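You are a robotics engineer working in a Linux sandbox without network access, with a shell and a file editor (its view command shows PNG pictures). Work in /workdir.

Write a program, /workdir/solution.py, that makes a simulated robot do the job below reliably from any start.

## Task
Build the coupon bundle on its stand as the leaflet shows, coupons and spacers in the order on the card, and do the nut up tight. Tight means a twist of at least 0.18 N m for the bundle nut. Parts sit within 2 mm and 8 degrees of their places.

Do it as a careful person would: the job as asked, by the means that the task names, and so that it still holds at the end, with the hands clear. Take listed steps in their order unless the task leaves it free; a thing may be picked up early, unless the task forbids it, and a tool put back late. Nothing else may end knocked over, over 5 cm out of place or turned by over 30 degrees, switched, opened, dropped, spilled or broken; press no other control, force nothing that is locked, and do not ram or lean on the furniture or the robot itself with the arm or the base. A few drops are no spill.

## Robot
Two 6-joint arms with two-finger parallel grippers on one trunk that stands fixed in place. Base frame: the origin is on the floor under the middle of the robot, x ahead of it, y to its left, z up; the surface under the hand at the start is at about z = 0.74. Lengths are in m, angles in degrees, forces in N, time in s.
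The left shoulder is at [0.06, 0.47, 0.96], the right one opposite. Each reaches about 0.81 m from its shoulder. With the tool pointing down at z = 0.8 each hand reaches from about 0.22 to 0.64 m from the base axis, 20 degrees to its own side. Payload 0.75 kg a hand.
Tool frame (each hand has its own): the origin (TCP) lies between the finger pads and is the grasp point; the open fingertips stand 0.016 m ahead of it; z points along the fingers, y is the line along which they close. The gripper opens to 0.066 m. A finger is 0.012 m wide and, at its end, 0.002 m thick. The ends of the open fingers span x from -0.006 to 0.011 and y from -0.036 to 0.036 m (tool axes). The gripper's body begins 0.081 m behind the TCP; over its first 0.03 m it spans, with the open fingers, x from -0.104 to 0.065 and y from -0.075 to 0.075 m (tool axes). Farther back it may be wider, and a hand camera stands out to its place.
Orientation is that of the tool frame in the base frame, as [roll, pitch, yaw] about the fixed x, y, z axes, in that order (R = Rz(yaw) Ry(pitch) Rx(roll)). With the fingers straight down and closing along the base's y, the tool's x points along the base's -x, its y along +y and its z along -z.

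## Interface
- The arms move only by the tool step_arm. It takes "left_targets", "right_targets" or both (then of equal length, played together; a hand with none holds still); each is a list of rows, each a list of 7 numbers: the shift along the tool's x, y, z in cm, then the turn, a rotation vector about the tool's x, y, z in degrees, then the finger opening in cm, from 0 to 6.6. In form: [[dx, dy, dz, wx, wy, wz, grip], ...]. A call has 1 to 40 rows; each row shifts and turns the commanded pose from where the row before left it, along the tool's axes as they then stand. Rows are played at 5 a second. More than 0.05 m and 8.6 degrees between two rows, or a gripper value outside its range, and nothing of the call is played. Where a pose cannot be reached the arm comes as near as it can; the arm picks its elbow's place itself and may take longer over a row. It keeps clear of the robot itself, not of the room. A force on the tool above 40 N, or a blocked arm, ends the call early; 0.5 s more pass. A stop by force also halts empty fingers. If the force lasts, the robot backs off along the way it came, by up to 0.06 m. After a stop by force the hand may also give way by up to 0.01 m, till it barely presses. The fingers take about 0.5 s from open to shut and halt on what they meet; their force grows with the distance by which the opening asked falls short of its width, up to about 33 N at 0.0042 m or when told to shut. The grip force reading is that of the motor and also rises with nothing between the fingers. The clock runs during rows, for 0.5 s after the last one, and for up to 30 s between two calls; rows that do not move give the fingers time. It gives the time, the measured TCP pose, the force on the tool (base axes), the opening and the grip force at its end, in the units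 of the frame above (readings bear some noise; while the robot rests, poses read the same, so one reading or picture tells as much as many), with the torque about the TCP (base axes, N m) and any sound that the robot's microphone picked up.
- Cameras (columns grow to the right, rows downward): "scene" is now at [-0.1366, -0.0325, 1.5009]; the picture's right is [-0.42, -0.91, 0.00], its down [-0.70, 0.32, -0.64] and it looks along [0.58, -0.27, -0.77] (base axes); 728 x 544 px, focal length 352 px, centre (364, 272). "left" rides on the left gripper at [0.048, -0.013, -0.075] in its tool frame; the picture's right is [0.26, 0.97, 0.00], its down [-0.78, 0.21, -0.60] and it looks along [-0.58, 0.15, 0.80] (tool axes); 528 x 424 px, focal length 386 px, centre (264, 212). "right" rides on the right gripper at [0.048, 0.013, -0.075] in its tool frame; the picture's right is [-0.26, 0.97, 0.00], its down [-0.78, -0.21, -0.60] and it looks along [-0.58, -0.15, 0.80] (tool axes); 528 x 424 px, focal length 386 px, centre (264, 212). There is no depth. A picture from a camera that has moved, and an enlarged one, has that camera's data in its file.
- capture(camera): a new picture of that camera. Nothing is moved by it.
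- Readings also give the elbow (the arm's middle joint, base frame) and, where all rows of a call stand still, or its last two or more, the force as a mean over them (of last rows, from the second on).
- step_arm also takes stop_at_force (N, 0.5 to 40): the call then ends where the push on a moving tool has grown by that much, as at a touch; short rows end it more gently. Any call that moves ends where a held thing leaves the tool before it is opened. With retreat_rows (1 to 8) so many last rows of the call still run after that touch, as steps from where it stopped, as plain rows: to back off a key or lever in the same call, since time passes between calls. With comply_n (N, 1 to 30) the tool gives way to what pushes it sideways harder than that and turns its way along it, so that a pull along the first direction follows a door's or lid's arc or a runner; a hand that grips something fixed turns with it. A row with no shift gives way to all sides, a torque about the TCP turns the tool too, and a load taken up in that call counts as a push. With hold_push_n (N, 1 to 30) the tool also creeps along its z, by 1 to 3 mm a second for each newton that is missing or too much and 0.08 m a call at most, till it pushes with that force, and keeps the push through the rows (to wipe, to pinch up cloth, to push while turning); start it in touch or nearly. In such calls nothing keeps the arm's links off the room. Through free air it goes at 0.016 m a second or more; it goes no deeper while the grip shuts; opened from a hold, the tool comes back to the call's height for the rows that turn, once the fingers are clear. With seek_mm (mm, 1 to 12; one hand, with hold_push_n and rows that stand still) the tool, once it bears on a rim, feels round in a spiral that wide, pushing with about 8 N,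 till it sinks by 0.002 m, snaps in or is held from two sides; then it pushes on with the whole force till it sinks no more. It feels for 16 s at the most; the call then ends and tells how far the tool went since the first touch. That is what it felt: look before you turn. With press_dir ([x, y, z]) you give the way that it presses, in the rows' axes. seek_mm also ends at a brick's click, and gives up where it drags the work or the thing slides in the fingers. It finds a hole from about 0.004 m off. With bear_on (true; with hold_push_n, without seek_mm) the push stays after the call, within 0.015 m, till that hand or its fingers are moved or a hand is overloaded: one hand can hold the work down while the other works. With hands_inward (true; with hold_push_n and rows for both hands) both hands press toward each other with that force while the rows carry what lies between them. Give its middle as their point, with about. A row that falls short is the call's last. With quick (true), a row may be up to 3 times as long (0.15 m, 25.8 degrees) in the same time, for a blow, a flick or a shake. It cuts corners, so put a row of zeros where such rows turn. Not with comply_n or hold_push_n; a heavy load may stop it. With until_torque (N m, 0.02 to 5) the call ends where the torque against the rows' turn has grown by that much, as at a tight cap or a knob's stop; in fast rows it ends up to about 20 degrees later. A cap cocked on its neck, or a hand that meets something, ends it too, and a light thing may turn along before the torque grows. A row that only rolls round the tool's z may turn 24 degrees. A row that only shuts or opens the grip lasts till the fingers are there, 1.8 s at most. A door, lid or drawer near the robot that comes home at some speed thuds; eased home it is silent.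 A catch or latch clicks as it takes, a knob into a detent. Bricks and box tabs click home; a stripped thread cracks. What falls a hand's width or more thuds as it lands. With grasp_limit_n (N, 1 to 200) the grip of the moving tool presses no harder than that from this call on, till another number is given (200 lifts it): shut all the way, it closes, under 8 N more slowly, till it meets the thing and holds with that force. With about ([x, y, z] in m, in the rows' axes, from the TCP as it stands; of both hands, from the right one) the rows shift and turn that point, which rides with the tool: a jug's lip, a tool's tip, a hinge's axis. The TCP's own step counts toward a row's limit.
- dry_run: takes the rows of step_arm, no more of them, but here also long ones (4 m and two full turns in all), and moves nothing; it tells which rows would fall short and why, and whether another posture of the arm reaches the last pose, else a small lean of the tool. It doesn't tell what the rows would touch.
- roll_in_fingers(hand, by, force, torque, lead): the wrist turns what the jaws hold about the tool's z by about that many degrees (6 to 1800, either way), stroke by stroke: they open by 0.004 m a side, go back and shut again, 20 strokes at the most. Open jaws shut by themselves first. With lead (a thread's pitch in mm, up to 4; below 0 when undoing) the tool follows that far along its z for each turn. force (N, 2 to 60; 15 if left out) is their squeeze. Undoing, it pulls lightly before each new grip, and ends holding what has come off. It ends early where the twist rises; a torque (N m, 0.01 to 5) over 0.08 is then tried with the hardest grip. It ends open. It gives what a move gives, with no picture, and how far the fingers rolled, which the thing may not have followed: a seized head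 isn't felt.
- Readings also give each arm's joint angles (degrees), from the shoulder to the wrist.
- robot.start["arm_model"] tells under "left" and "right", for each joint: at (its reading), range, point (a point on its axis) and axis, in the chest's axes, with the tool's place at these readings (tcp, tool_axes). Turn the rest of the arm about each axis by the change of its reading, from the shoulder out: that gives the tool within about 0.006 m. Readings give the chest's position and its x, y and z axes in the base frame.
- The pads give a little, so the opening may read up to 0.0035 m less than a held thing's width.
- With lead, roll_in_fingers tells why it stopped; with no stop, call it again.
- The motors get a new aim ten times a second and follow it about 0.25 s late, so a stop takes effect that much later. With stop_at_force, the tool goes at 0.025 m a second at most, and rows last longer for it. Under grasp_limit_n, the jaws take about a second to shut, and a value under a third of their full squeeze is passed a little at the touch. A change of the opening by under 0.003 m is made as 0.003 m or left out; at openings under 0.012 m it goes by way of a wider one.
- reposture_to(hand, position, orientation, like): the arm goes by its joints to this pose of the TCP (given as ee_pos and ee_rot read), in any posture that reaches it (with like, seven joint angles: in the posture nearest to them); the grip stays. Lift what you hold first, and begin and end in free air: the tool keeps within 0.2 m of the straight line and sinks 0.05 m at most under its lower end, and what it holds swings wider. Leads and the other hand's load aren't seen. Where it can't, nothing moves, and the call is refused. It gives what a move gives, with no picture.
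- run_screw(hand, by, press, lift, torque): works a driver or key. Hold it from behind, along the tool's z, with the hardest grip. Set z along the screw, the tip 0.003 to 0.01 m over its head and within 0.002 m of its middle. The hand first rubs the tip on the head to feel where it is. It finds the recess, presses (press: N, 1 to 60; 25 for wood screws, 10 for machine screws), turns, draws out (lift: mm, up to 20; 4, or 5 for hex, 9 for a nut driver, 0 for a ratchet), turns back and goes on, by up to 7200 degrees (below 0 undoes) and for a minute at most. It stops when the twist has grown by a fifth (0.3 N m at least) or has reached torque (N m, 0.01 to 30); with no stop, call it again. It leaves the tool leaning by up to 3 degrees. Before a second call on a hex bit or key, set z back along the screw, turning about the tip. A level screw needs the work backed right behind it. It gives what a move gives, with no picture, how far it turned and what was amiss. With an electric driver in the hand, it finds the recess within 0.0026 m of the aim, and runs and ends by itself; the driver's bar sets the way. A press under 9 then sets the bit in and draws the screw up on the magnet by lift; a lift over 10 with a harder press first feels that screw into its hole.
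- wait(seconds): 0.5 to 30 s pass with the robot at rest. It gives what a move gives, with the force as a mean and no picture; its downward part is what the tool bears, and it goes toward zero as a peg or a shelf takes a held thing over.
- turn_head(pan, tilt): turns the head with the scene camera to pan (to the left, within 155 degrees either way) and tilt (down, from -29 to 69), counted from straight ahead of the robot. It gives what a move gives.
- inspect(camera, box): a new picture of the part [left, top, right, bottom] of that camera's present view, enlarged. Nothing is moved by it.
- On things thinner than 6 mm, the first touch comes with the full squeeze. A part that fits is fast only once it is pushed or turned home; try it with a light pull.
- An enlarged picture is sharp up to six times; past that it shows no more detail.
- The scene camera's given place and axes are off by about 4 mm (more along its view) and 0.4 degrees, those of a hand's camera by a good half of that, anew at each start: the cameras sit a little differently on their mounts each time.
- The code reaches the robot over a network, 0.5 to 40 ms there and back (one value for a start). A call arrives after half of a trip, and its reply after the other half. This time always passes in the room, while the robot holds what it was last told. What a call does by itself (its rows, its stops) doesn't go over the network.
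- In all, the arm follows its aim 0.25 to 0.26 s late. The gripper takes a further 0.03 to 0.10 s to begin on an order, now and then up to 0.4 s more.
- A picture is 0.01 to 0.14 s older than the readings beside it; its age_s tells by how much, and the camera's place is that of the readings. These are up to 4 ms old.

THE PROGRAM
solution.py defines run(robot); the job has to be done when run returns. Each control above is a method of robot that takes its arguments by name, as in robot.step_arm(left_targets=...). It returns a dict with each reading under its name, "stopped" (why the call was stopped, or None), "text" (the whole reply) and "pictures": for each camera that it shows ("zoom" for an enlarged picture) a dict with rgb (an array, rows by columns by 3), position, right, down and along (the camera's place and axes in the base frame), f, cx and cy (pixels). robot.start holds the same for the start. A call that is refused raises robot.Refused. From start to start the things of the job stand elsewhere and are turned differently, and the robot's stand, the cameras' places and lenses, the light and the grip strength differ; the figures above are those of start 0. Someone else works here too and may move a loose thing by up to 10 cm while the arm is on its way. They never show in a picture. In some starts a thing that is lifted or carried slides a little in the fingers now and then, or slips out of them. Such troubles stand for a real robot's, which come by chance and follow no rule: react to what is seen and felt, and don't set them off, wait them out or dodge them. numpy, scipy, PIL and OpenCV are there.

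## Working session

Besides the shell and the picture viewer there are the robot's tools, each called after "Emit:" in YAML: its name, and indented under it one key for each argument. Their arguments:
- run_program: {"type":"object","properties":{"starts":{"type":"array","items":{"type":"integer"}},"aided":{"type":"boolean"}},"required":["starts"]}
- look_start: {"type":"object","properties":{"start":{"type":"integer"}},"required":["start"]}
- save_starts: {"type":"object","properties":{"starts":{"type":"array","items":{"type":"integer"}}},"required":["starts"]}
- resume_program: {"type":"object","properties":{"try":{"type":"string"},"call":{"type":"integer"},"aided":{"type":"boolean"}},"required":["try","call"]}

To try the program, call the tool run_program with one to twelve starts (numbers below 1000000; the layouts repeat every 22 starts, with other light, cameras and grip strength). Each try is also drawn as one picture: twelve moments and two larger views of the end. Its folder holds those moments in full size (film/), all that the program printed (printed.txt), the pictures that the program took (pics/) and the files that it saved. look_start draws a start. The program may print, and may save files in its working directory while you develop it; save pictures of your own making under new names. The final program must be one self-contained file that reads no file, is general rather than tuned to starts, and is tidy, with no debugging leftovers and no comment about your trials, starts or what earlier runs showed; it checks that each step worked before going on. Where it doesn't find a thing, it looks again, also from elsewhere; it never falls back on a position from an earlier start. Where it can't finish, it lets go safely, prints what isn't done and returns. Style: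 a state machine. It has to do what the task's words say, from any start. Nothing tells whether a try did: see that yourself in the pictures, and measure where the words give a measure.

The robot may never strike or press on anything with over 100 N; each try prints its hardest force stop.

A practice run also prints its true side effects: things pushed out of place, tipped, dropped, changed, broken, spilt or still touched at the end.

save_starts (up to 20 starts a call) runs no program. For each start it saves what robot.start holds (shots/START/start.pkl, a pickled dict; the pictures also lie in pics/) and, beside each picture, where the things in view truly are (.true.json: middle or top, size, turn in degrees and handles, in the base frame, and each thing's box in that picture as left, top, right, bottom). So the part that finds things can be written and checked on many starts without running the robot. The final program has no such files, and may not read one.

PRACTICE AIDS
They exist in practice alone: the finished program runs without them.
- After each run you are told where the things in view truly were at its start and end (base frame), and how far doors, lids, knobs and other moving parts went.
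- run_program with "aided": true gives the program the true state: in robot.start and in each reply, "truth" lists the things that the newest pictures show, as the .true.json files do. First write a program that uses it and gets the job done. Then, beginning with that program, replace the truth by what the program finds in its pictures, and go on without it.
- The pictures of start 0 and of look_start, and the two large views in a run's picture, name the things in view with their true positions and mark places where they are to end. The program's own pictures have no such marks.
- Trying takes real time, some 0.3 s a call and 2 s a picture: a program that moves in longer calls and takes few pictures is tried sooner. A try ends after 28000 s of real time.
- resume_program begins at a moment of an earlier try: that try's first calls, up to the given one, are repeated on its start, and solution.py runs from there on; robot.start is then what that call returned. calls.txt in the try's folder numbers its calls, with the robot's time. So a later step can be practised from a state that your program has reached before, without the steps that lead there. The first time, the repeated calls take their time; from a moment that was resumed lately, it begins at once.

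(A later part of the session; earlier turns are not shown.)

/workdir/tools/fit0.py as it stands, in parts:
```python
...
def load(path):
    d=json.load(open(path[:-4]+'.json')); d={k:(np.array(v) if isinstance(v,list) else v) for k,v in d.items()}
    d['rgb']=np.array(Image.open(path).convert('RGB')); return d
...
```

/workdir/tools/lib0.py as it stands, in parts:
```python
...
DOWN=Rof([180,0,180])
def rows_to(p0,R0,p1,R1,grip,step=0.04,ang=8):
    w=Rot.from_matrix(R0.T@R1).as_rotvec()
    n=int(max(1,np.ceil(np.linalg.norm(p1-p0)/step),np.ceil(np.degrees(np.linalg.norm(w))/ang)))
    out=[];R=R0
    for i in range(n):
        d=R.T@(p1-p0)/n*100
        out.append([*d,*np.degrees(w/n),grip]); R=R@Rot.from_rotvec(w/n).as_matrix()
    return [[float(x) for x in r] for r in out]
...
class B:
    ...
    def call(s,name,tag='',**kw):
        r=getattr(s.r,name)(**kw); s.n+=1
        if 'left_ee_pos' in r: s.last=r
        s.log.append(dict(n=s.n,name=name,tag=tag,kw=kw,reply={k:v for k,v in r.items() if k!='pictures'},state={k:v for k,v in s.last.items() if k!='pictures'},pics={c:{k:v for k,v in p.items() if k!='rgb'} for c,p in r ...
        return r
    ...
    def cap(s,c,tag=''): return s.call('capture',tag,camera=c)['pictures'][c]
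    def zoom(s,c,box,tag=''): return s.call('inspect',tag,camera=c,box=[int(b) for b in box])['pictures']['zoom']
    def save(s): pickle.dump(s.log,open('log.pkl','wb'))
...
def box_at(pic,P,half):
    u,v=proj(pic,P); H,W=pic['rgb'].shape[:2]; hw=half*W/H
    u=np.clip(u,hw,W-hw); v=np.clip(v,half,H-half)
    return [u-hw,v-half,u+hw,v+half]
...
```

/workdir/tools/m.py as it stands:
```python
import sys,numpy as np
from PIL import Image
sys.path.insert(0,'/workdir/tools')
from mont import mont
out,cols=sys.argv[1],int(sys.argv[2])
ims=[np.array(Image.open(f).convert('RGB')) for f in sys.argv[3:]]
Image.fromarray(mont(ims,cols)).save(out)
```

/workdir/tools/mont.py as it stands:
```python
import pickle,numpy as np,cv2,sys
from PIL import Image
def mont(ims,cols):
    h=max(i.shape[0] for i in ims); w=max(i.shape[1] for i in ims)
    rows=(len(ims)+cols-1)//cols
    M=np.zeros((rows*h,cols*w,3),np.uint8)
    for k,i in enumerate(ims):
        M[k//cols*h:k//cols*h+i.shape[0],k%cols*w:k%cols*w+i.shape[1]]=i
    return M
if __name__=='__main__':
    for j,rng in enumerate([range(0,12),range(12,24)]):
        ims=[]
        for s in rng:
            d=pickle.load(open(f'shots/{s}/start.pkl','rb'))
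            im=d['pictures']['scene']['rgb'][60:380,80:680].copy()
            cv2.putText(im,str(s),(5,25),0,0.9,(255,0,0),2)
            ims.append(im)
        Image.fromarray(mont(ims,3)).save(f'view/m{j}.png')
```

View /workdir/view/a.png

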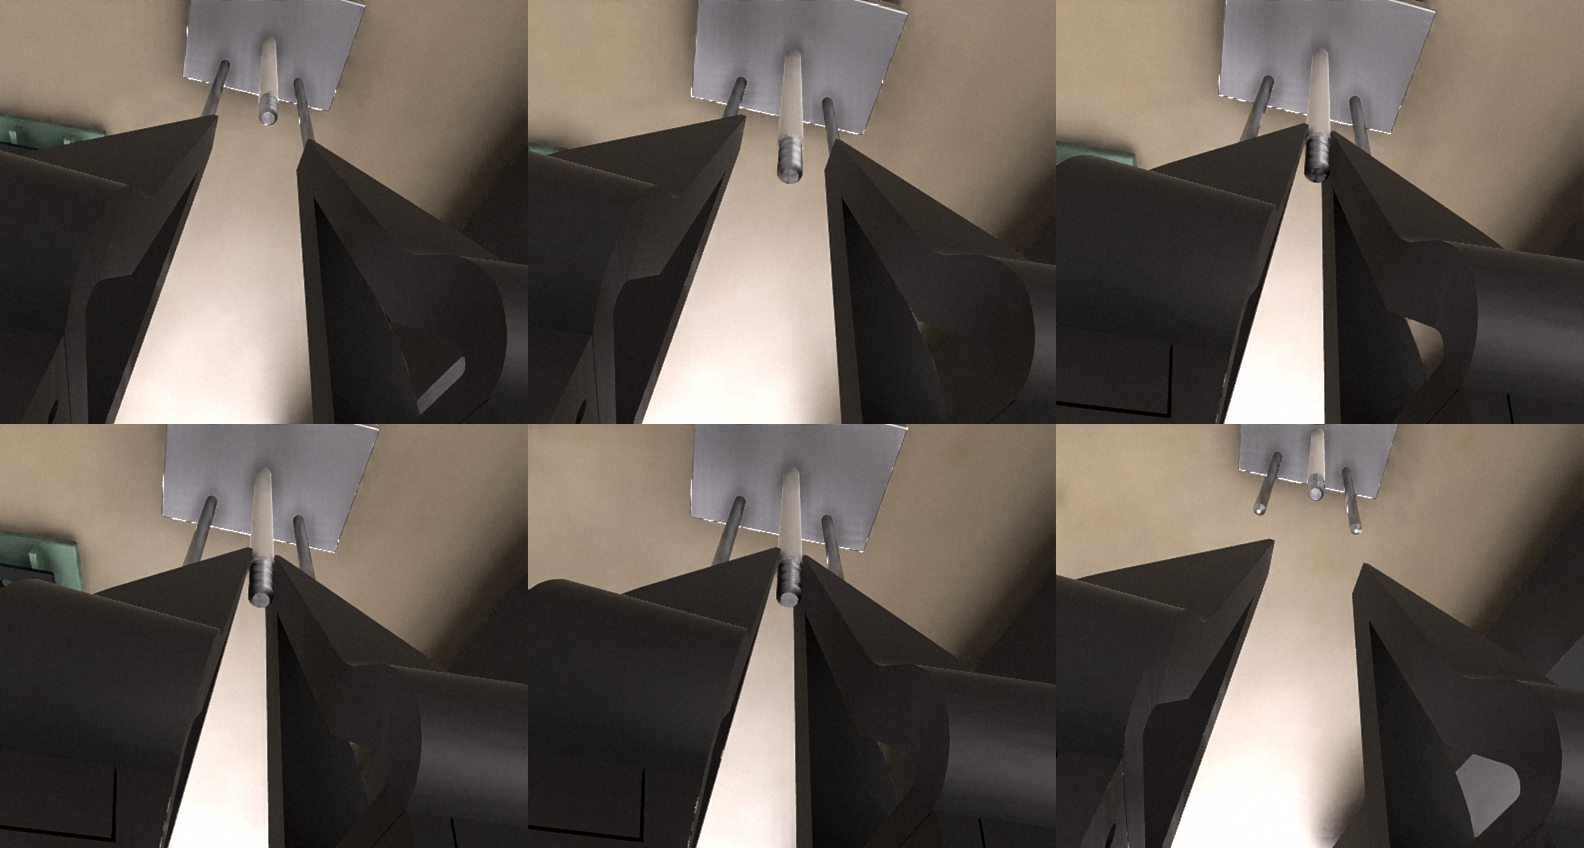

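View /workdir/view/b.png

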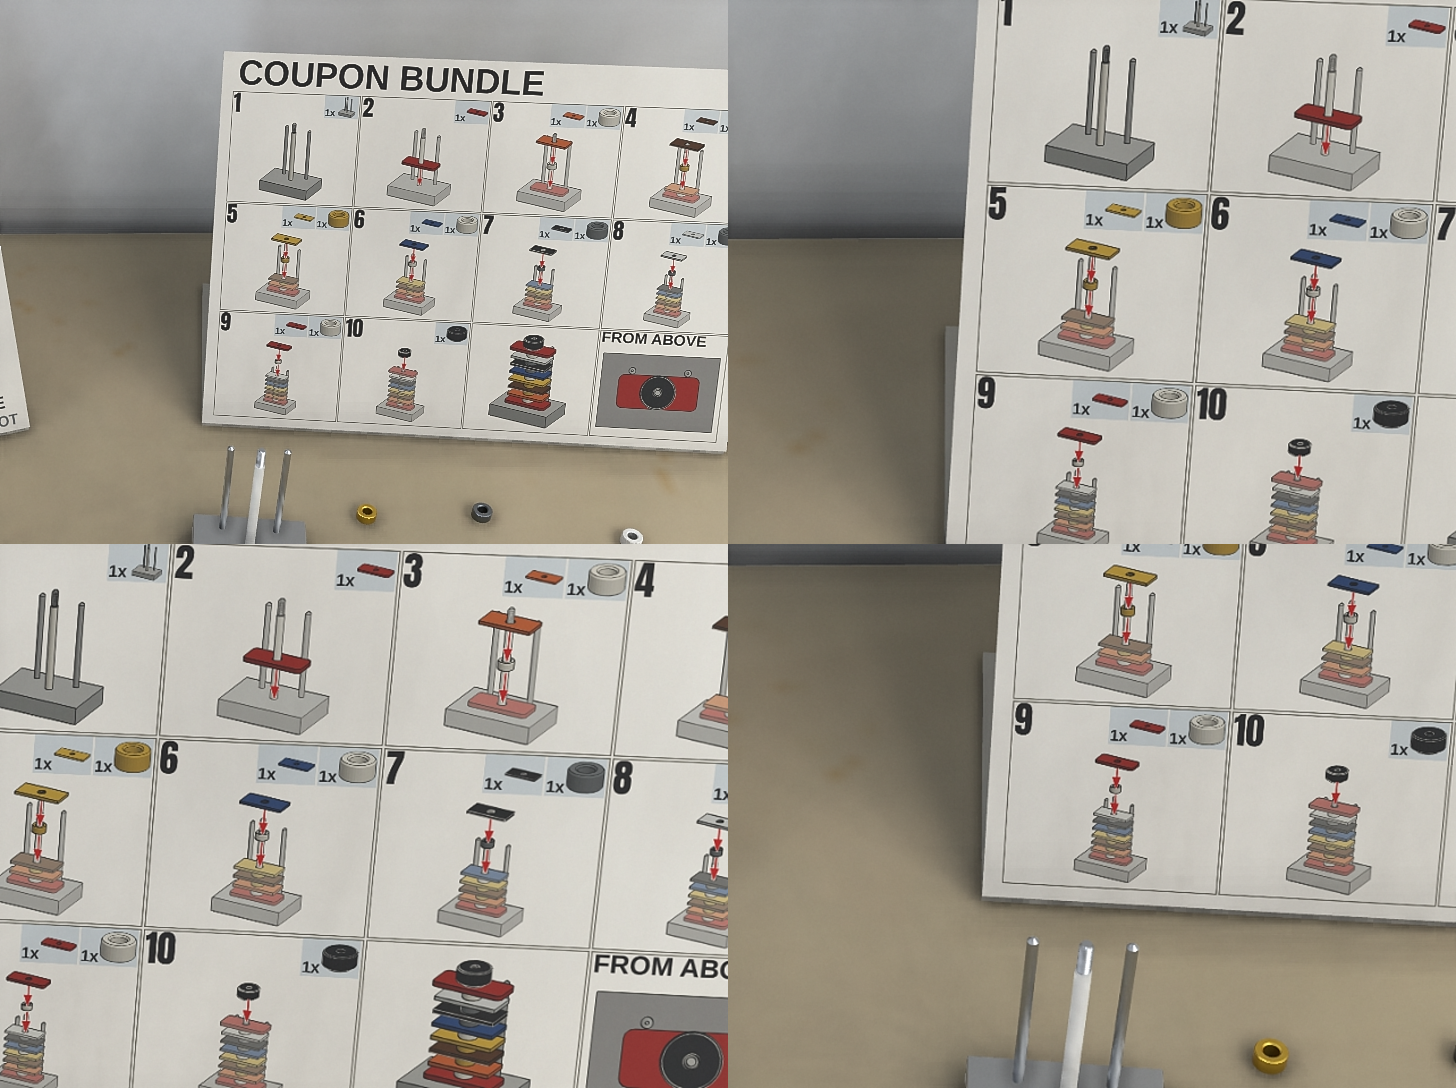

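```bash
cd /workdir; cat > tools/e7.py <<'EOF'
def mbox(pic,P,half):
    P=np.array(P,float); z=(P-pic['position'])@pic['along']; H,W=pic['rgb'].shape[:2]
    return box_at(pic,P,pic['f']*half/z*H/W)
def run(robot):
    b=B(robot)
    L=rows_to(*b.cmd['left'],np.array([0.24,0.5,1.05]),DOWN,6.6); R=rows_to(*b.cmd['right'],np.array([0.24,-0.5,1.05]),DOWN,6.6)
    n=max(len(L),len(R)); z=[0,0,0,0,0,0,6.6]
    b.call('step_arm',left_targets=L+[z]*(n-len(L)),right_targets=R+[z]*(n-len(R)))
    b.call('turn_head',pan=-5,tilt=43)
    pic=b.cap('scene','full')
    for x in (0.36,0.63):
        for y in (0.32,0.0,-0.3,-0.58):
            b.zoom('scene',mbox(pic,[x,y,0.75],0.21),'tile')
    for y in (0.3,-0.05,-0.4):
        b.zoom('scene',mbox(pic,[0.8,y,0.86],0.3),'back')
    b.save()
EOF
cat tools/lib0.py tools/e7.py > solution.py
```

```text
(no output)
```

Emit:
run_program:
  starts: [22,23,24,25,26,27,28,29,30,31,32,33]
  aided: true

```text
start 22: the program ran to its end; ended at 4 s after 14 calls; force stops 0; side effects: none; picture: runs/012_start22/film.png
truly, at the start (base frame, m): coupon stand middle [0.556, -0.143, 0.798], turned -96.0 degrees; end plate middle [0.502, -0.029, 0.756], turned -21.0 degrees; plastic spacer middle [0.528, -0.273, 0.744], turned 36.0 degrees; copper coupon middle [0.441, 0.039, 0.756], turned -20.0 degrees; brass spacer middle [0.599, -0.239, 0.744], turned -172.0 degrees; bronze coupon middle [0.546, 0.095, 0.756], turned -18.0 degrees; brass spacer middle [0.344, -0.391, 0.75], turned -78.0 degrees; brass coupon middle [0.456, 0.08, 0.756], turned -21.0 degrees; blued steel coupon middle [0.517, 0.012, 0.756], turned -19.0 degrees; cast iron coupon middle [0.426, -0.002, 0.756], turned -22.0 degrees; steel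 spacer middle [0.6, -0.328, 0.744], turned -131.0 degrees; aluminium coupon middle [0.531, 0.053, 0.756], turned -20.0 degrees; plastic spacer middle [0.572, -0.434, 0.744], turned 132.0 degrees; end plate middle [0.471, 0.122, 0.756], turned -19.0 degrees; bundle nut middle [0.529, -0.631, 0.747], turned -117.0 degrees; spacer board middle [0.383, -0.333, 0.743], turned -125.0 degrees
truly, at the end (base frame, m): coupon stand middle [0.556, -0.143, 0.798], turned -96.0 degrees; end plate middle [0.502, -0.029, 0.756], turned -21.0 degrees; copper coupon middle [0.441, 0.039, 0.756], turned -20.0 degrees; bronze coupon middle [0.546, 0.095, 0.756], turned -18.0 degrees; brass spacer middle [0.344, -0.391, 0.75], turned -78.0 degrees; brass coupon middle [0.456, 0.08, 0.756], turned -21.0 degrees; plastic spacer middle [0.483, -0.569, 0.744], turned -2.0 degrees; blued steel coupon middle [0.517, 0.012, 0.756], turned -19.0 degrees; steel spacer middle [0.483, -0.531, 0.744], turned -172.0 degrees; cast iron coupon middle [0.426, -0.002, 0.756], turned -22.0 degrees; steel spacer middle [0.6, -0.328, 0.744], turned -131.0 degrees; aluminium coupon middle [0.531, 0.053, 0.756], turned -20.0 degrees; plastic spacer middle [0.572, -0.434, 0.744], turned 132.0 degrees; end plate middle [0.471, 0.122, 0.756], turned -19.0 degrees; bundle nut middle [0.529, -0.631, 0.747], turned -117.0 degrees; spacer board middle [0.383, -0.333, 0.743], turned -125.0 degrees

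start 23: the program ran to its end; ended at 4 s after 14 calls; force stops 0; side effects: none; picture: runs/012_start23/film.png
truly, at the start (base frame, m): coupon stand middle [0.59, -0.106, 0.798], turned -104.0 degrees; end plate middle [0.493, 0.016, 0.756], turned -6.0 degrees; plastic spacer middle [0.577, -0.252, 0.744], turned 101.0 degrees; copper coupon middle [0.417, 0.067, 0.756], turned -5.0 degrees; brass spacer middle [0.598, -0.32, 0.744], turned -115.0 degrees; bronze coupon middle [0.504, 0.148, 0.756], turned -3.0 degrees; brass spacer middle [0.616, -0.237, 0.744], turned 175.0 degrees; brass coupon middle [0.42, 0.111, 0.756], turned -6.0 degrees; plastic spacer middle [0.681, -0.29, 0.744], turned 143.0 degrees; blued steel coupon middle [0.496, 0.06, 0.756], turned -4.0 degrees; cast iron coupon middle [0.413, 0.023, 0.756], turned -7.0 degrees; steel spacer middle [0.437, -0.302, 0.747], turned 125.0 degrees; aluminium coupon middle [0.5, 0.104, 0.756], turned -5.0 degrees; plastic spacer middle [0.432, -0.201, 0.744], turned -50.0 degrees; end plate middle [0.424, 0.154, 0.756], turned -4.0 degrees; bundle nut middle [0.468, -0.101, 0.747], turned 121.0 degrees
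truly, at the end (base frame, m): coupon stand middle [0.59, -0.106, 0.798], turned -104.0 degrees; end plate middle [0.493, 0.016, 0.756], turned -6.0 degrees; copper coupon middle [0.417, 0.067, 0.756], turned -5.0 degrees; brass spacer middle [0.598, -0.32, 0.744], turned -115.0 degrees; bronze coupon middle [0.504, 0.148, 0.756], turned -3.0 degrees; brass spacer middle [0.616, -0.237, 0.744], turned 175.0 degrees; brass coupon middle [0.42, 0.111, 0.756], turned -6.0 degrees; plastic spacer middle [0.681, -0.29, 0.744], turned 143.0 degrees; blued steel coupon middle [0.496, 0.06, 0.756], turned -4.0 degrees; steel spacer middle [0.624, -0.534, 0.744], turned -24.0 degrees; cast iron coupon middle [0.413, 0.023, 0.756], turned -7.0 degrees; aluminium coupon middle [0.5, 0.104, 0.756], turned -5.0 degrees; end plate middle [0.424, 0.154, 0.756], turned -4.0 degrees; bundle nut middle [0.468, -0.101, 0.747], turned 121.0 degrees; spacer board middle [0.501, -0.384, 0.743], turned -82.0 degrees

start 24: the program ran to its end; ended at 4 s after 14 calls; force stops 0; side effects: none; picture: runs/012_start24/film.png
truly, at the start (base frame, m): coupon stand middle [0.382, -0.23, 0.798], turned 69.0 degrees; end plate middle [0.524, -0.068, 0.756], turned -7.0 degrees; plastic spacer middle [0.469, -0.251, 0.744], turned -111.0 degrees; copper coupon middle [0.449, -0.016, 0.756], turned -6.0 degrees; bronze coupon middle [0.538, 0.063, 0.756], turned -4.0 degrees; brass spacer middle [0.523, -0.241, 0.744], turned 106.0 degrees; brass coupon middle [0.454, 0.028, 0.756], turned -7.0 degrees; plastic spacer middle [0.375, -0.449, 0.744], turned -98.0 degrees; blued steel coupon middle [0.529, -0.024, 0.756], turned -5.0 degrees; steel spacer middle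 [0.597, -0.201, 0.744], turned -115.0 degrees; cast iron coupon middle [0.445, -0.06, 0.756], turned -8.0 degrees; steel spacer middle [0.681, -0.208, 0.744], turned 69.0 degrees; aluminium coupon middle [0.533, 0.019, 0.756], turned -6.0 degrees; plastic spacer middle [0.507, -0.569, 0.744], turned 32.0 degrees; end plate middle [0.458, 0.071, 0.756], turned -5.0 degrees; bundle nut middle [0.663, -0.458, 0.747], turned 19.0 degrees
truly, at the end (base frame, m): coupon stand middle [0.382, -0.23, 0.798], turned 69.0 degrees; end plate middle [0.524, -0.068, 0.756], turned -7.0 degrees; copper coupon middle [0.449, -0.016, 0.756], turned -6.0 degrees; brass spacer middle [0.422, -0.573, 0.744], turned -75.0 degrees; bronze coupon middle [0.538, 0.063, 0.756], turned -4.0 degrees; brass coupon middle [0.454, 0.028, 0.756], turned -7.0 degrees; plastic spacer middle [0.375, -0.449, 0.744], turned -98.0 degrees; blued steel coupon middle [0.529, -0.024, 0.756], turned -5.0 degrees; cast iron coupon middle [0.445, -0.06, 0.756], turned -8.0 degrees; steel spacer middle [0.681, -0.208, 0.744], turned 69.0 degrees; aluminium coupon middle [0.533, 0.019, 0.756], turned -6.0 degrees; plastic spacer middle [0.507, -0.569, 0.744], turned 32.0 degrees; end plate middle [0.458, 0.071, 0.756], turned -5.0 degrees; bundle nut middle [0.663, -0.458, 0.747], turned 19.0 degrees; spacer board middle [0.51, -0.4, 0.743], turned -90.0 degrees

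start 25: the program ran to its end; ended at 5 s after 14 calls; force stops 0; side effects: none; picture: runs/012_start25/film.png
truly, at the start (base frame, m): coupon stand middle [0.443, 0.073, 0.798], turned -33.0 degrees; end plate middle [0.631, 0.304, 0.756], turned 36.0 degrees; plastic spacer middle [0.427, -0.103, 0.744], turned 95.0 degrees; copper coupon middle [0.541, 0.291, 0.756], turned 37.0 degrees; brass spacer middle [0.602, 0.056, 0.744], turned 90.0 degrees; bronze coupon middle [0.552, 0.409, 0.756], turned 39.0 degrees; brass spacer middle [0.518, 0.064, 0.744], turned -73.0 degrees; brass coupon middle [0.514, 0.326, 0.756], turned 36.0 degrees; plastic spacer middle [0.399, -0.042, 0.744], turned -50.0 degrees; blued steel coupon middle [0.605, 0.339, 0.756], turned 38.0 degrees; steel spacer middle [0.503, 0.188, 0.744], turned -104.0 degrees; cast iron coupon middle [0.567, 0.256, 0.756], turned 35.0 degrees; steel spacer middle [0.47, -0.129, 0.744], turned -167.0 degrees; aluminium coupon middle [0.578, 0.374, 0.756], turned 37.0 degrees; plastic spacer middle [0.693, 0.155, 0.744], turned 38.0 degrees; end plate middle [0.488, 0.361, 0.756], turned 38.0 degrees
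truly, at the end (base frame, m): coupon stand middle [0.443, 0.073, 0.798], turned -33.0 degrees; end plate middle [0.631, 0.304, 0.756], turned 36.0 degrees; copper coupon middle [0.541, 0.291, 0.756], turned 37.0 degrees; bronze coupon middle [0.552, 0.409, 0.756], turned 39.0 degrees; brass coupon middle [0.514, 0.326, 0.756], turned 36.0 degrees; blued steel coupon middle [0.605, 0.339, 0.756], turned 38.0 degrees; steel spacer middle [0.503, 0.188, 0.744], turned -104.0 degrees; cast iron coupon middle [0.567, 0.256, 0.756], turned 35.0 degrees; aluminium coupon middle [0.578, 0.374, 0.756], turned 37.0 degrees; plastic spacer middle [0.693, 0.155, 0.744], turned 38.0 degrees; end plate middle [0.488, 0.361, 0.756], turned 38.0 degrees; bundle nut middle [0.625, -0.247, 0.747], turned -94.0 degrees

start 26: the program ran to its end; ended at 4 s after 14 calls; force stops 0; side effects: none; picture: runs/012_start26/film.png
truly, at the start (base frame, m): coupon stand middle [0.576, 0.043, 0.798], turned 44.0 degrees; end plate middle [0.595, 0.17, 0.756], turned 5.0 degrees; plastic spacer middle [0.57, -0.311, 0.744], turned 113.0 degrees; copper coupon middle [0.511, 0.205, 0.756], turned 6.0 degrees; brass spacer middle [0.474, -0.092, 0.744], turned 41.0 degrees; bronze coupon middle [0.582, 0.301, 0.756], turned 8.0 degrees; brass spacer middle [0.543, -0.257, 0.744], turned 21.0 degrees; brass coupon middle [0.507, 0.249, 0.756], turned 5.0 degrees; plastic spacer middle [0.446, -0.263, 0.744], turned 7.0 degrees; blued steel coupon middle [0.591, 0.213, 0.756], turned 7.0 degrees; steel spacer middle [0.6, -0.115, 0.75], turned 15.0 degrees; cast iron coupon middle [0.515, 0.162, 0.756], turned 4.0 degrees; steel spacer middle [0.482, -0.222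, 0.744], turned -106.0 degrees; aluminium coupon middle [0.586, 0.257, 0.756], turned 6.0 degrees; plastic spacer middle [0.481, 0.083, 0.744], turned 24.0 degrees; end plate middle [0.502, 0.293, 0.756], turned 7.0 degrees
truly, at the end (base frame, m): coupon stand middle [0.576, 0.043, 0.798], turned 44.0 degrees; end plate middle [0.595, 0.17, 0.756], turned 5.0 degrees; copper coupon middle [0.511, 0.205, 0.756], turned 6.0 degrees; bronze coupon middle [0.582, 0.301, 0.756], turned 8.0 degrees; brass coupon middle [0.507, 0.249, 0.756], turned 5.0 degrees; blued steel coupon middle [0.591, 0.213, 0.756], turned 7.0 degrees; cast iron coupon middle [0.515, 0.162, 0.756], turned 4.0 degrees; aluminium coupon middle [0.586, 0.257, 0.756], turned 6.0 degrees; plastic spacer middle [0.481, 0.083, 0.744], turned 24.0 degrees; end plate middle [0.502, 0.293, 0.756], turned 7.0 degrees; bundle nut middle [0.345, -0.349, 0.747], turned 127.0 degrees

start 27: the program ran to its end; ended at 4 s after 14 calls; force stops 0; side effects: none; picture: runs/012_start27/film.png
truly, at the start (base frame, m): coupon stand middle [0.33, 0.11, 0.798], turned 3.0 degrees; end plate middle [0.525, 0.231, 0.756], turned 5.0 degrees; plastic spacer middle [0.465, 0.055, 0.744], turned 63.0 degrees; copper coupon middle [0.441, 0.266, 0.756], turned 6.0 degrees; brass spacer middle [0.493, 0.112, 0.744], turned 68.0 degrees; bronze coupon middle [0.511, 0.362, 0.756], turned 8.0 degrees; brass coupon middle [0.436, 0.31, 0.756], turned 5.0 degrees; plastic spacer middle [0.556, -0.22, 0.744], turned 20.0 degrees; blued steel coupon middle [0.52, 0.275, 0.756], turned 7.0 degrees; steel spacer middle [0.523, -0.335, 0.744], turned -32.0 degrees; cast iron coupon middle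 [0.445, 0.223, 0.756], turned 4.0 degrees; steel spacer middle [0.435, -0.285, 0.744], turned -52.0 degrees; aluminium coupon middle [0.516, 0.319, 0.756], turned 6.0 degrees; plastic spacer middle [0.627, -0.04, 0.744], turned -176.0 degrees; end plate middle [0.431, 0.354, 0.756], turned 7.0 degrees; bundle nut middle [0.629, -0.233, 0.747], turned 170.0 degrees
truly, at the end (base frame, m): coupon stand middle [0.33, 0.11, 0.798], turned 3.0 degrees; end plate middle [0.525, 0.231, 0.756], turned 5.0 degrees; plastic spacer middle [0.465, 0.055, 0.744], turned 63.0 degrees; copper coupon middle [0.441, 0.266, 0.756], turned 6.0 degrees; brass spacer middle [0.493, 0.112, 0.744], turned 68.0 degrees; bronze coupon middle [0.511, 0.362, 0.756], turned 8.0 degrees; brass coupon middle [0.436, 0.31, 0.756], turned 5.0 degrees; blued steel coupon middle [0.52, 0.275, 0.756], turned 7.0 degrees; cast iron coupon middle [0.445, 0.223, 0.756], turned 4.0 degrees; aluminium coupon middle [0.516, 0.319, 0.756], turned 6.0 degrees; end plate middle [0.431, 0.354, 0.756], turned 7.0 degrees; bundle nut middle [0.629, -0.233, 0.747], turned 170.0 degrees; ribbed board middle [0.478, 0.292, 0.747], turned -84.0 degrees

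start 28: the program ran to its end; ended at 4 s after 14 calls; force stops 0; side effects: none; picture: runs/012_start28/film.png
truly, at the start (base frame, m): coupon stand middle [0.527, -0.188, 0.798], turned 1.0 degrees; end plate middle [0.485, -0.016, 0.756], turned 8.0 degrees; copper coupon middle [0.399, 0.014, 0.756], turned 9.0 degrees; brass spacer middle [0.551, -0.359, 0.75], turned -124.0 degrees; bronze coupon middle [0.464, 0.114, 0.756], turned 11.0 degrees; brass spacer middle [0.486, -0.283, 0.744], turned 170.0 degrees; brass coupon middle [0.392, 0.058, 0.756], turned 8.0 degrees; plastic spacer middle [0.329, -0.276, 0.744], turned 134.0 degrees; blued steel coupon middle [0.478, 0.027, 0.756], turned 10.0 degrees; cast iron coupon middle [0.406, -0.029, 0.756], turned 7.0 degrees; steel spacer middle [0.579, -0.287, 0.744], turned -178.0 degrees; aluminium coupon middle [0.471, 0.071, 0.756], turned 9.0 degrees; plastic spacer middle [0.599, -0.372, 0.744], turned -60.0 degrees; end plate middle [0.385, 0.101, 0.756], turned 10.0 degrees; bundle nut middle [0.418, -0.422, 0.747], turned 116.0 degrees; spacer board middle [0.51, -0.4, 0.743], turned -90.0 degrees
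truly, at the end (base frame, m): coupon stand middle [0.527, -0.188, 0.798], turned 1.0 degrees; end plate middle [0.485, -0.016, 0.756], turned 8.0 degrees; plastic spacer middle [0.642, -0.151, 0.744], turned 136.0 degrees; copper coupon middle [0.399, 0.014, 0.756], turned 9.0 degrees; brass spacer middle [0.551, -0.359, 0.75], turned -124.0 degrees; bronze coupon middle [0.464, 0.114, 0.756], turned 11.0 degrees; brass coupon middle [0.392, 0.058, 0.756], turned 8.0 degrees; plastic spacer middle [0.329, -0.276, 0.744], turned 134.0 degrees; blued steel coupon middle [0.478, 0.027, 0.756], turned 10.0 degrees; steel spacer middle [0.316, -0.415, 0.744], turned 102.0 degrees; cast iron coupon middle [0.406, -0.029, 0.756], turned 7.0 degrees; aluminium coupon middle [0.471, 0.071, 0.756], turned 9.0 degrees; plastic spacer middle [0.599, -0.372, 0.744], turned -60.0 degrees; end plate middle [0.385, 0.101, 0.756], turned 10.0 degrees; bundle nut middle [0.418, -0.422, 0.747], turned 116.0 degrees; spacer board middle [0.51, -0.4, 0.743], turned -90.0 degrees

start 29: the program ran to its end; ended at 5 s after 14 calls; force stops 0; side effects: none; picture: runs/012_start29/film.png
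truly, at the start (base frame, m): coupon stand middle [0.335, 0.129, 0.798], turned -30.0 degrees; end plate middle [0.616, 0.242, 0.756], turned 10.0 degrees; plastic spacer middle [0.396, -0.171, 0.744], turned 21.0 degrees; copper coupon middle [0.53, 0.271, 0.756], turned 11.0 degrees; brass spacer middle [0.435, -0.091, 0.744], turned -150.0 degrees; bronze coupon middle [0.592, 0.372, 0.756], turned 13.0 degrees; brass spacer middle [0.458, 0.148, 0.744], turned 63.0 degrees; brass coupon middle [0.521, 0.314, 0.756], turned 10.0 degrees; plastic spacer middle [0.553, 0.025, 0.744], turned 46.0 degrees; blued steel coupon middle [0.608, 0.286, 0.756], turned 12.0 degrees; steel spacer middle [0.445, -0.261, 0.744], turned 156.0 degrees; cast iron coupon middle [0.538, 0.227, 0.756], turned 9.0 degrees; steel spacer middle [0.589, -0.05, 0.744], turned 170.0 degrees; aluminium coupon middle [0.6, 0.329, 0.756], turned 11.0 degrees; plastic spacer middle [0.505, 0.091, 0.744], turned -7.0 degrees; end plate middle [0.513, 0.357, 0.756], turned 12.0 degrees
truly, at the end (base frame, m): coupon stand middle [0.335, 0.129, 0.798], turned -30.0 degrees; end plate middle [0.616, 0.242, 0.756], turned 10.0 degrees; plastic spacer middle [0.396, -0.171, 0.744], turned 21.0 degrees; copper coupon middle [0.53, 0.271, 0.756], turned 11.0 degrees; brass spacer middle [0.435, -0.091, 0.744], turned -150.0 degrees; bronze coupon middle [0.592, 0.372, 0.756], turned 13.0 degrees; brass spacer middle [0.458, 0.148, 0.744], turned 63.0 degrees; brass coupon middle [0.521, 0.314, 0.756], turned 10.0 degrees; blued steel coupon middle [0.608, 0.286, 0.756], turned 12.0 degrees; steel spacer middle [0.445, -0.261, 0.744], turned 156.0 degrees; cast iron coupon middle [0.538, 0.227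, 0.756], turned 9.0 degrees; aluminium coupon middle [0.6, 0.329, 0.756], turned 11.0 degrees; end plate middle [0.513, 0.357, 0.756], turned 12.0 degrees; bundle nut middle [0.397, -0.232, 0.747], turned -70.0 degrees

start 30: the program ran to its end; ended at 4 s after 14 calls; force stops 0; side effects: none; picture: runs/012_start30/film.png
truly, at the start (base frame, m): coupon stand middle [0.499, -0.023, 0.798], turned 73.0 degrees; end plate middle [0.496, 0.174, 0.756], turned -12.0 degrees; plastic spacer middle [0.418, 0.001, 0.744], turned -154.0 degrees; copper coupon middle [0.426, 0.232, 0.756], turned -11.0 degrees; brass spacer middle [0.378, -0.026, 0.744], turned -139.0 degrees; bronze coupon middle [0.522, 0.303, 0.756], turned -9.0 degrees; brass coupon middle [0.435, 0.275, 0.756], turned -12.0 degrees; plastic spacer middle [0.595, -0.063, 0.744], turned 37.0 degrees; blued steel coupon middle [0.505, 0.217, 0.756], turned -10.0 degrees; steel spacer middle [0.38, -0.308, 0.744], turned 21.0 degrees; cast iron coupon middle [0.418, 0.189, 0.756], turned -13.0 degrees; aluminium coupon middle [0.513, 0.26, 0.756], turned -11.0 degrees; end plate middle [0.444, 0.319, 0.756], turned -10.0 degrees; bundle nut middle [0.459, -0.42, 0.747], turned 127.0 degrees; spacer board middle [0.51, -0.2, 0.743], turned -90.0 degrees; ribbed board middle [0.47, 0.246, 0.747], turned -101.0 degrees
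truly, at the end (base frame, m): coupon stand middle [0.499, -0.023, 0.798], turned 73.0 degrees; end plate middle [0.496, 0.174, 0.756], turned -12.0 degrees; plastic spacer middle [0.418, 0.001, 0.744], turned -154.0 degrees; copper coupon middle [0.426, 0.232, 0.756], turned -11.0 degrees; brass spacer middle [0.378, -0.026, 0.744], turned -139.0 degrees; bronze coupon middle [0.522, 0.303, 0.756], turned -9.0 degrees; brass spacer middle [0.489, 0.075, 0.744], turned -84.0 degrees; brass coupon middle [0.435, 0.275, 0.756], turned -12.0 degrees; blued steel coupon middle [0.505, 0.217, 0.756], turned -10.0 degrees; steel spacer middle [0.38, -0.308, 0.744], turned 21.0 degrees; cast iron coupon middle [0.418, 0.189, 0.756], turned -13.0 degrees; steel spacer middle [0.539, -0.356, 0.744], turned -170.0 degrees; aluminium coupon middle [0.513, 0.26, 0.756], turned -11.0 degrees; end plate middle [0.444, 0.319, 0.756], turned -10.0 degrees; bundle nut middle [0.459, -0.42, 0.747], turned 127.0 degrees

start 31: the program ran to its end; ended at 4 s after 14 calls; force stops 0; side effects: none; picture: runs/012_start31/film.png
truly, at the start (base frame, m): coupon stand middle [0.569, -0.112, 0.798], turned -64.0 degrees; end plate middle [0.512, 0.053, 0.756], turned 11.0 degrees; plastic spacer middle [0.447, -0.125, 0.744], turned -79.0 degrees; copper coupon middle [0.424, 0.079, 0.756], turned 12.0 degrees; brass spacer middle [0.376, -0.377, 0.744], turned 126.0 degrees; bronze coupon middle [0.484, 0.182, 0.756], turned 14.0 degrees; brass spacer middle [0.462, -0.073, 0.744], turned 36.0 degrees; brass coupon middle [0.415, 0.122, 0.756], turned 11.0 degrees; plastic spacer middle [0.572, -0.354, 0.747], turned 31.0 degrees; blued steel coupon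 middle [0.503, 0.096, 0.756], turned 13.0 degrees; steel spacer middle [0.479, -0.166, 0.744], turned 84.0 degrees; cast iron coupon middle [0.433, 0.036, 0.756], turned 10.0 degrees; steel spacer middle [0.393, -0.269, 0.744], turned 167.0 degrees; aluminium coupon middle [0.494, 0.139, 0.756], turned 12.0 degrees; plastic spacer middle [0.379, -0.052, 0.744], turned -169.0 degrees; end plate middle [0.406, 0.165, 0.756], turned 13.0 degrees
truly, at the end (base frame, m): coupon stand middle [0.569, -0.112, 0.798], turned -64.0 degrees; end plate middle [0.512, 0.053, 0.756], turned 11.0 degrees; copper coupon middle [0.424, 0.079, 0.756], turned 12.0 degrees; brass spacer middle [0.376, -0.377, 0.744], turned 126.0 degrees; bronze coupon middle [0.484, 0.182, 0.756], turned 14.0 degrees; brass spacer middle [0.462, -0.073, 0.744], turned 36.0 degrees; brass coupon middle [0.415, 0.122, 0.756], turned 11.0 degrees; blued steel coupon middle [0.503, 0.096, 0.756], turned 13.0 degrees; cast iron coupon middle [0.433, 0.036, 0.756], turned 10.0 degrees; steel spacer middle [0.393, -0.269, 0.744], turned 167.0 degrees; aluminium coupon middle [0.494, 0.139, 0.756], turned 12.0 degrees; end plate middle [0.406, 0.165, 0.756], turned 13.0 degrees; bundle nut middle [0.601, -0.212, 0.747], turned -88.0 degrees

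start 32: the program ran to its end; ended at 4 s after 14 calls; force stops 0; side effects: none; picture: runs/012_start32/film.png
truly, at the start (base frame, m): coupon stand middle [0.454, -0.054, 0.798], turned -43.0 degrees; end plate middle [0.537, 0.049, 0.756], turned -5.0 degrees; plastic spacer middle [0.662, -0.118, 0.744], turned 132.0 degrees; copper coupon middle [0.46, 0.098, 0.756], turned -4.0 degrees; brass spacer middle [0.512, -0.181, 0.744], turned 39.0 degrees; bronze coupon middle [0.545, 0.18, 0.756], turned -2.0 degrees; brass coupon middle [0.463, 0.142, 0.756], turned -5.0 degrees; blued steel coupon middle [0.54, 0.093, 0.756], turned -3.0 degrees; steel spacer middle [0.458, -0.402, 0.744], turned 91.0 degrees; cast iron coupon middle [0.457, 0.054, 0.756], turned -6.0 degrees; steel spacer middle [0.636, -0.161, 0.744], turned -140.0 degrees; aluminium coupon middle [0.542, 0.136, 0.756], turned -4.0 degrees; end plate middle [0.466, 0.186, 0.756], turned -3.0 degrees; bundle nut middle [0.554, -0.408, 0.747], turned -77.0 degrees; spacer board middle [0.386, -0.236, 0.743], turned -83.0 degrees; ribbed board middle [0.501, 0.117, 0.747], turned -94.0 degrees
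truly, at the end (base frame, m): coupon stand middle [0.454, -0.054, 0.798], turned -43.0 degrees; end plate middle [0.537, 0.049, 0.756], turned -5.0 degrees; plastic spacer middle [0.662, -0.118, 0.744], turned 132.0 degrees; copper coupon middle [0.46, 0.098, 0.756], turned -4.0 degrees; bronze coupon middle [0.545, 0.18, 0.756], turned -2.0 degrees; brass coupon middle [0.463, 0.142, 0.756], turned -5.0 degrees; plastic spacer middle [0.562, -0.494, 0.744], turned -98.0 degrees; blued steel coupon middle [0.54, 0.093, 0.756], turned -3.0 degrees; cast iron coupon middle [0.457, 0.054, 0.756], turned -6.0 degrees; steel spacer middle [0.636, -0.161, 0.744], turned -140.0 degrees; aluminium coupon middle [0.542, 0.136, 0.756], turned -4.0 degrees; end plate middle [0.466, 0.186, 0.756], turned -3.0 degrees; bundle nut middle [0.554, -0.408, 0.747], turned -77.0 degrees; spacer board middle [0.386, -0.236, 0.743], turned -83.0 degrees

start 33: the program ran to its end; ended at 4 s after 14 calls; force stops 0; side effects: none; picture: runs/012_start33/film.png
truly, at the start (base frame, m): coupon stand middle [0.343, -0.216, 0.798], turned 133.0 degrees; end plate middle [0.448, 0.216, 0.756], turned -23.0 degrees; plastic spacer middle [0.475, -0.03, 0.744], turned -12.0 degrees; copper coupon middle [0.39, 0.287, 0.756], turned -22.0 degrees; bronze coupon middle [0.497, 0.339, 0.756], turned -20.0 degrees; brass spacer middle [0.534, 0.063, 0.744], turned 180.0 degrees; brass coupon middle [0.406, 0.328, 0.756], turned -23.0 degrees; plastic spacer middle [0.572, 0.069, 0.744], turned 140.0 degrees; blued steel coupon middle [0.464, 0.257, 0.756], turned -21.0 degrees; steel spacer middle [0.477, 0.124, 0.744], turned -25.0 degrees; cast iron coupon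 middle [0.373, 0.246, 0.756], turned -24.0 degrees; steel spacer middle [0.553, -0.316, 0.744], turned 157.0 degrees; aluminium coupon middle [0.48, 0.298, 0.756], turned -22.0 degrees; plastic spacer middle [0.625, 0.069, 0.744], turned 114.0 degrees; end plate middle [0.422, 0.369, 0.756], turned -21.0 degrees; bundle nut middle [0.46, 0.036, 0.747], turned 2.0 degrees
truly, at the end (base frame, m): coupon stand middle [0.343, -0.216, 0.798], turned 133.0 degrees; end plate middle [0.448, 0.216, 0.756], turned -23.0 degrees; plastic spacer middle [0.475, -0.03, 0.744], turned -12.0 degrees; copper coupon middle [0.39, 0.287, 0.756], turned -22.0 degrees; bronze coupon middle [0.497, 0.339, 0.756], turned -20.0 degrees; brass spacer middle [0.534, 0.063, 0.744], turned 180.0 degrees; brass coupon middle [0.406, 0.328, 0.756], turned -23.0 degrees; plastic spacer middle [0.572, 0.069, 0.744], turned 140.0 degrees; blued steel coupon middle [0.464, 0.257, 0.756], turned -21.0 degrees; steel spacer middle [0.477, 0.124, 0.744], turned -25.0 degrees; cast iron coupon middle [0.373, 0.246, 0.756], turned -24.0 degrees; aluminium coupon middle [0.48, 0.298, 0.756], turned -22.0 degrees; plastic spacer middle [0.625, 0.069, 0.744], turned 114.0 degrees; end plate middle [0.422, 0.369, 0.756], turned -21.0 degrees; bundle nut middle [0.46, 0.036, 0.747], turned 2.0 degrees; ribbed board middle [0.435, 0.293, 0.747], turned -112.0 degrees
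```

```bash
ls /workdir/runs
```

```text
002_start1
004_start0
005_start5
006_start5
007_start5
008_start0
008_start1
008_start5
009_start5
010_start5
011_start5
012_start22
012_start23
012_start24
012_start25
012_start26
012_start27
012_start28
012_start29
012_start30
012_start31
012_start32
012_start33
```

```bash
cd /workdir; ls runs/012_start23/pics | grep png | tr '\n' ' '; python3 - <<'EOF'
import sys,glob; sys.path.insert(0,'tools')
from mont import mont; from PIL import Image; import numpy as np
ims=[]
for s in range(22,34):
    f=sorted(glob.glob(f'runs/012_start{s}/pics/*_scene.png'))[-1]
    ims.append(np.array(Image.open(f).convert('RGB').crop((90,90,640,440))))
Image.fromarray(mont(ims,3)).save('view/a.png')
EOF
```

```text
000_left.png 000_right.png 000_scene.png 003_scene.png 004_zoom.png 005_zoom.png 006_zoom.png 007_zoom.png 008_zoom.png 009_zoom.png 010_zoom.png 011_zoom.png 012_zoom.png 013_zoom.png 014_zoom.png 
```

View /workdir/view/a.png

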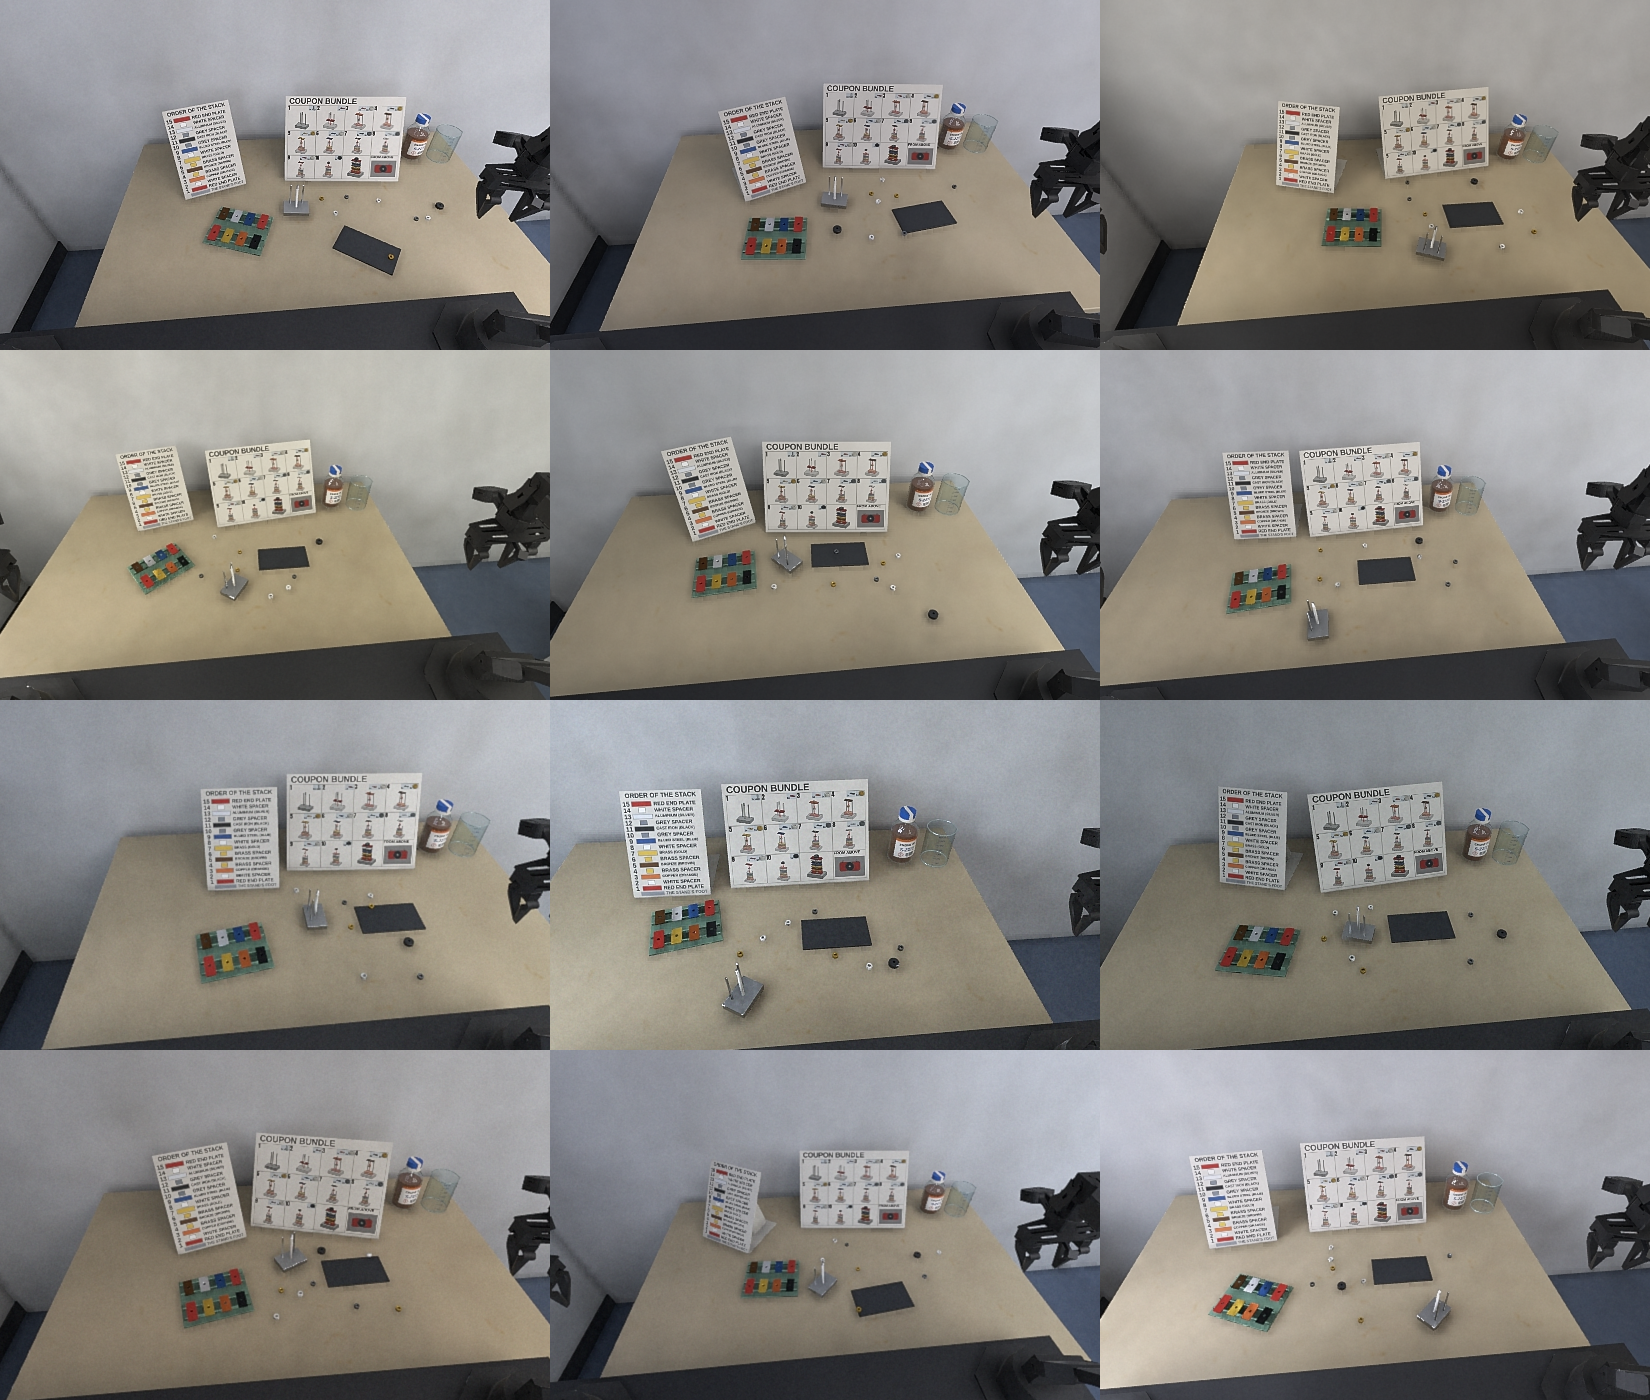

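```bash
cd /workdir; python3 - <<'EOF'
import sys,glob,pickle; sys.path.insert(0,'tools')
from mont import mont; from PIL import Image; import numpy as np,cv2
log=pickle.load(open('runs/005_start5/log.pkl','rb'))
print([(l['n'],l['name'],l['state']['left_gripper_width']) for l in log if l['name'] in('capture','inspect')][:7])
ims=[]
for k in ('003','005','008','010'):
    im=np.array(Image.open(f'runs/005_start5/pics/{k}_left.png').convert('RGB')).astype(float)
    im=(255*(im/255)**0.5).astype(np.uint8); im=cv2.resize(im,None,fx=1.5,fy=1.5,interpolation=cv2.INTER_CUBIC)
    for x in range(0,528,50): cv2.line(im,(int(x*1.5),0),(int(x*1.5),8),(255,0,0)); cv2.putText(im,str(x),(int(x*1.5),20),0,0.4,(255,0,0))
    for y in range(0,424,50): cv2.line(im,(0,int(y*1.5)),(8,int(y*1.5)),(255,0,0)); cv2.putText(im,str(y),(10,int(y*1.5)+4),0,0.4,(255,0,0))
    ims.append(im)
Image.fromarray(mont(ims,2)).save('view/a.png')
EOF
python3 tools/m.py view/b.png 2 runs/009_start5/pics/04{0,3}_zoom.png
```

```text
[(3, 'capture', 0.0659), (5, 'capture', 0.0402), (7, 'capture', 0.025), (9, 'capture', 0.0148), (11, 'capture', 0.0), (12, 'inspect', 0.0), (15, 'capture', 0.0659)]
```

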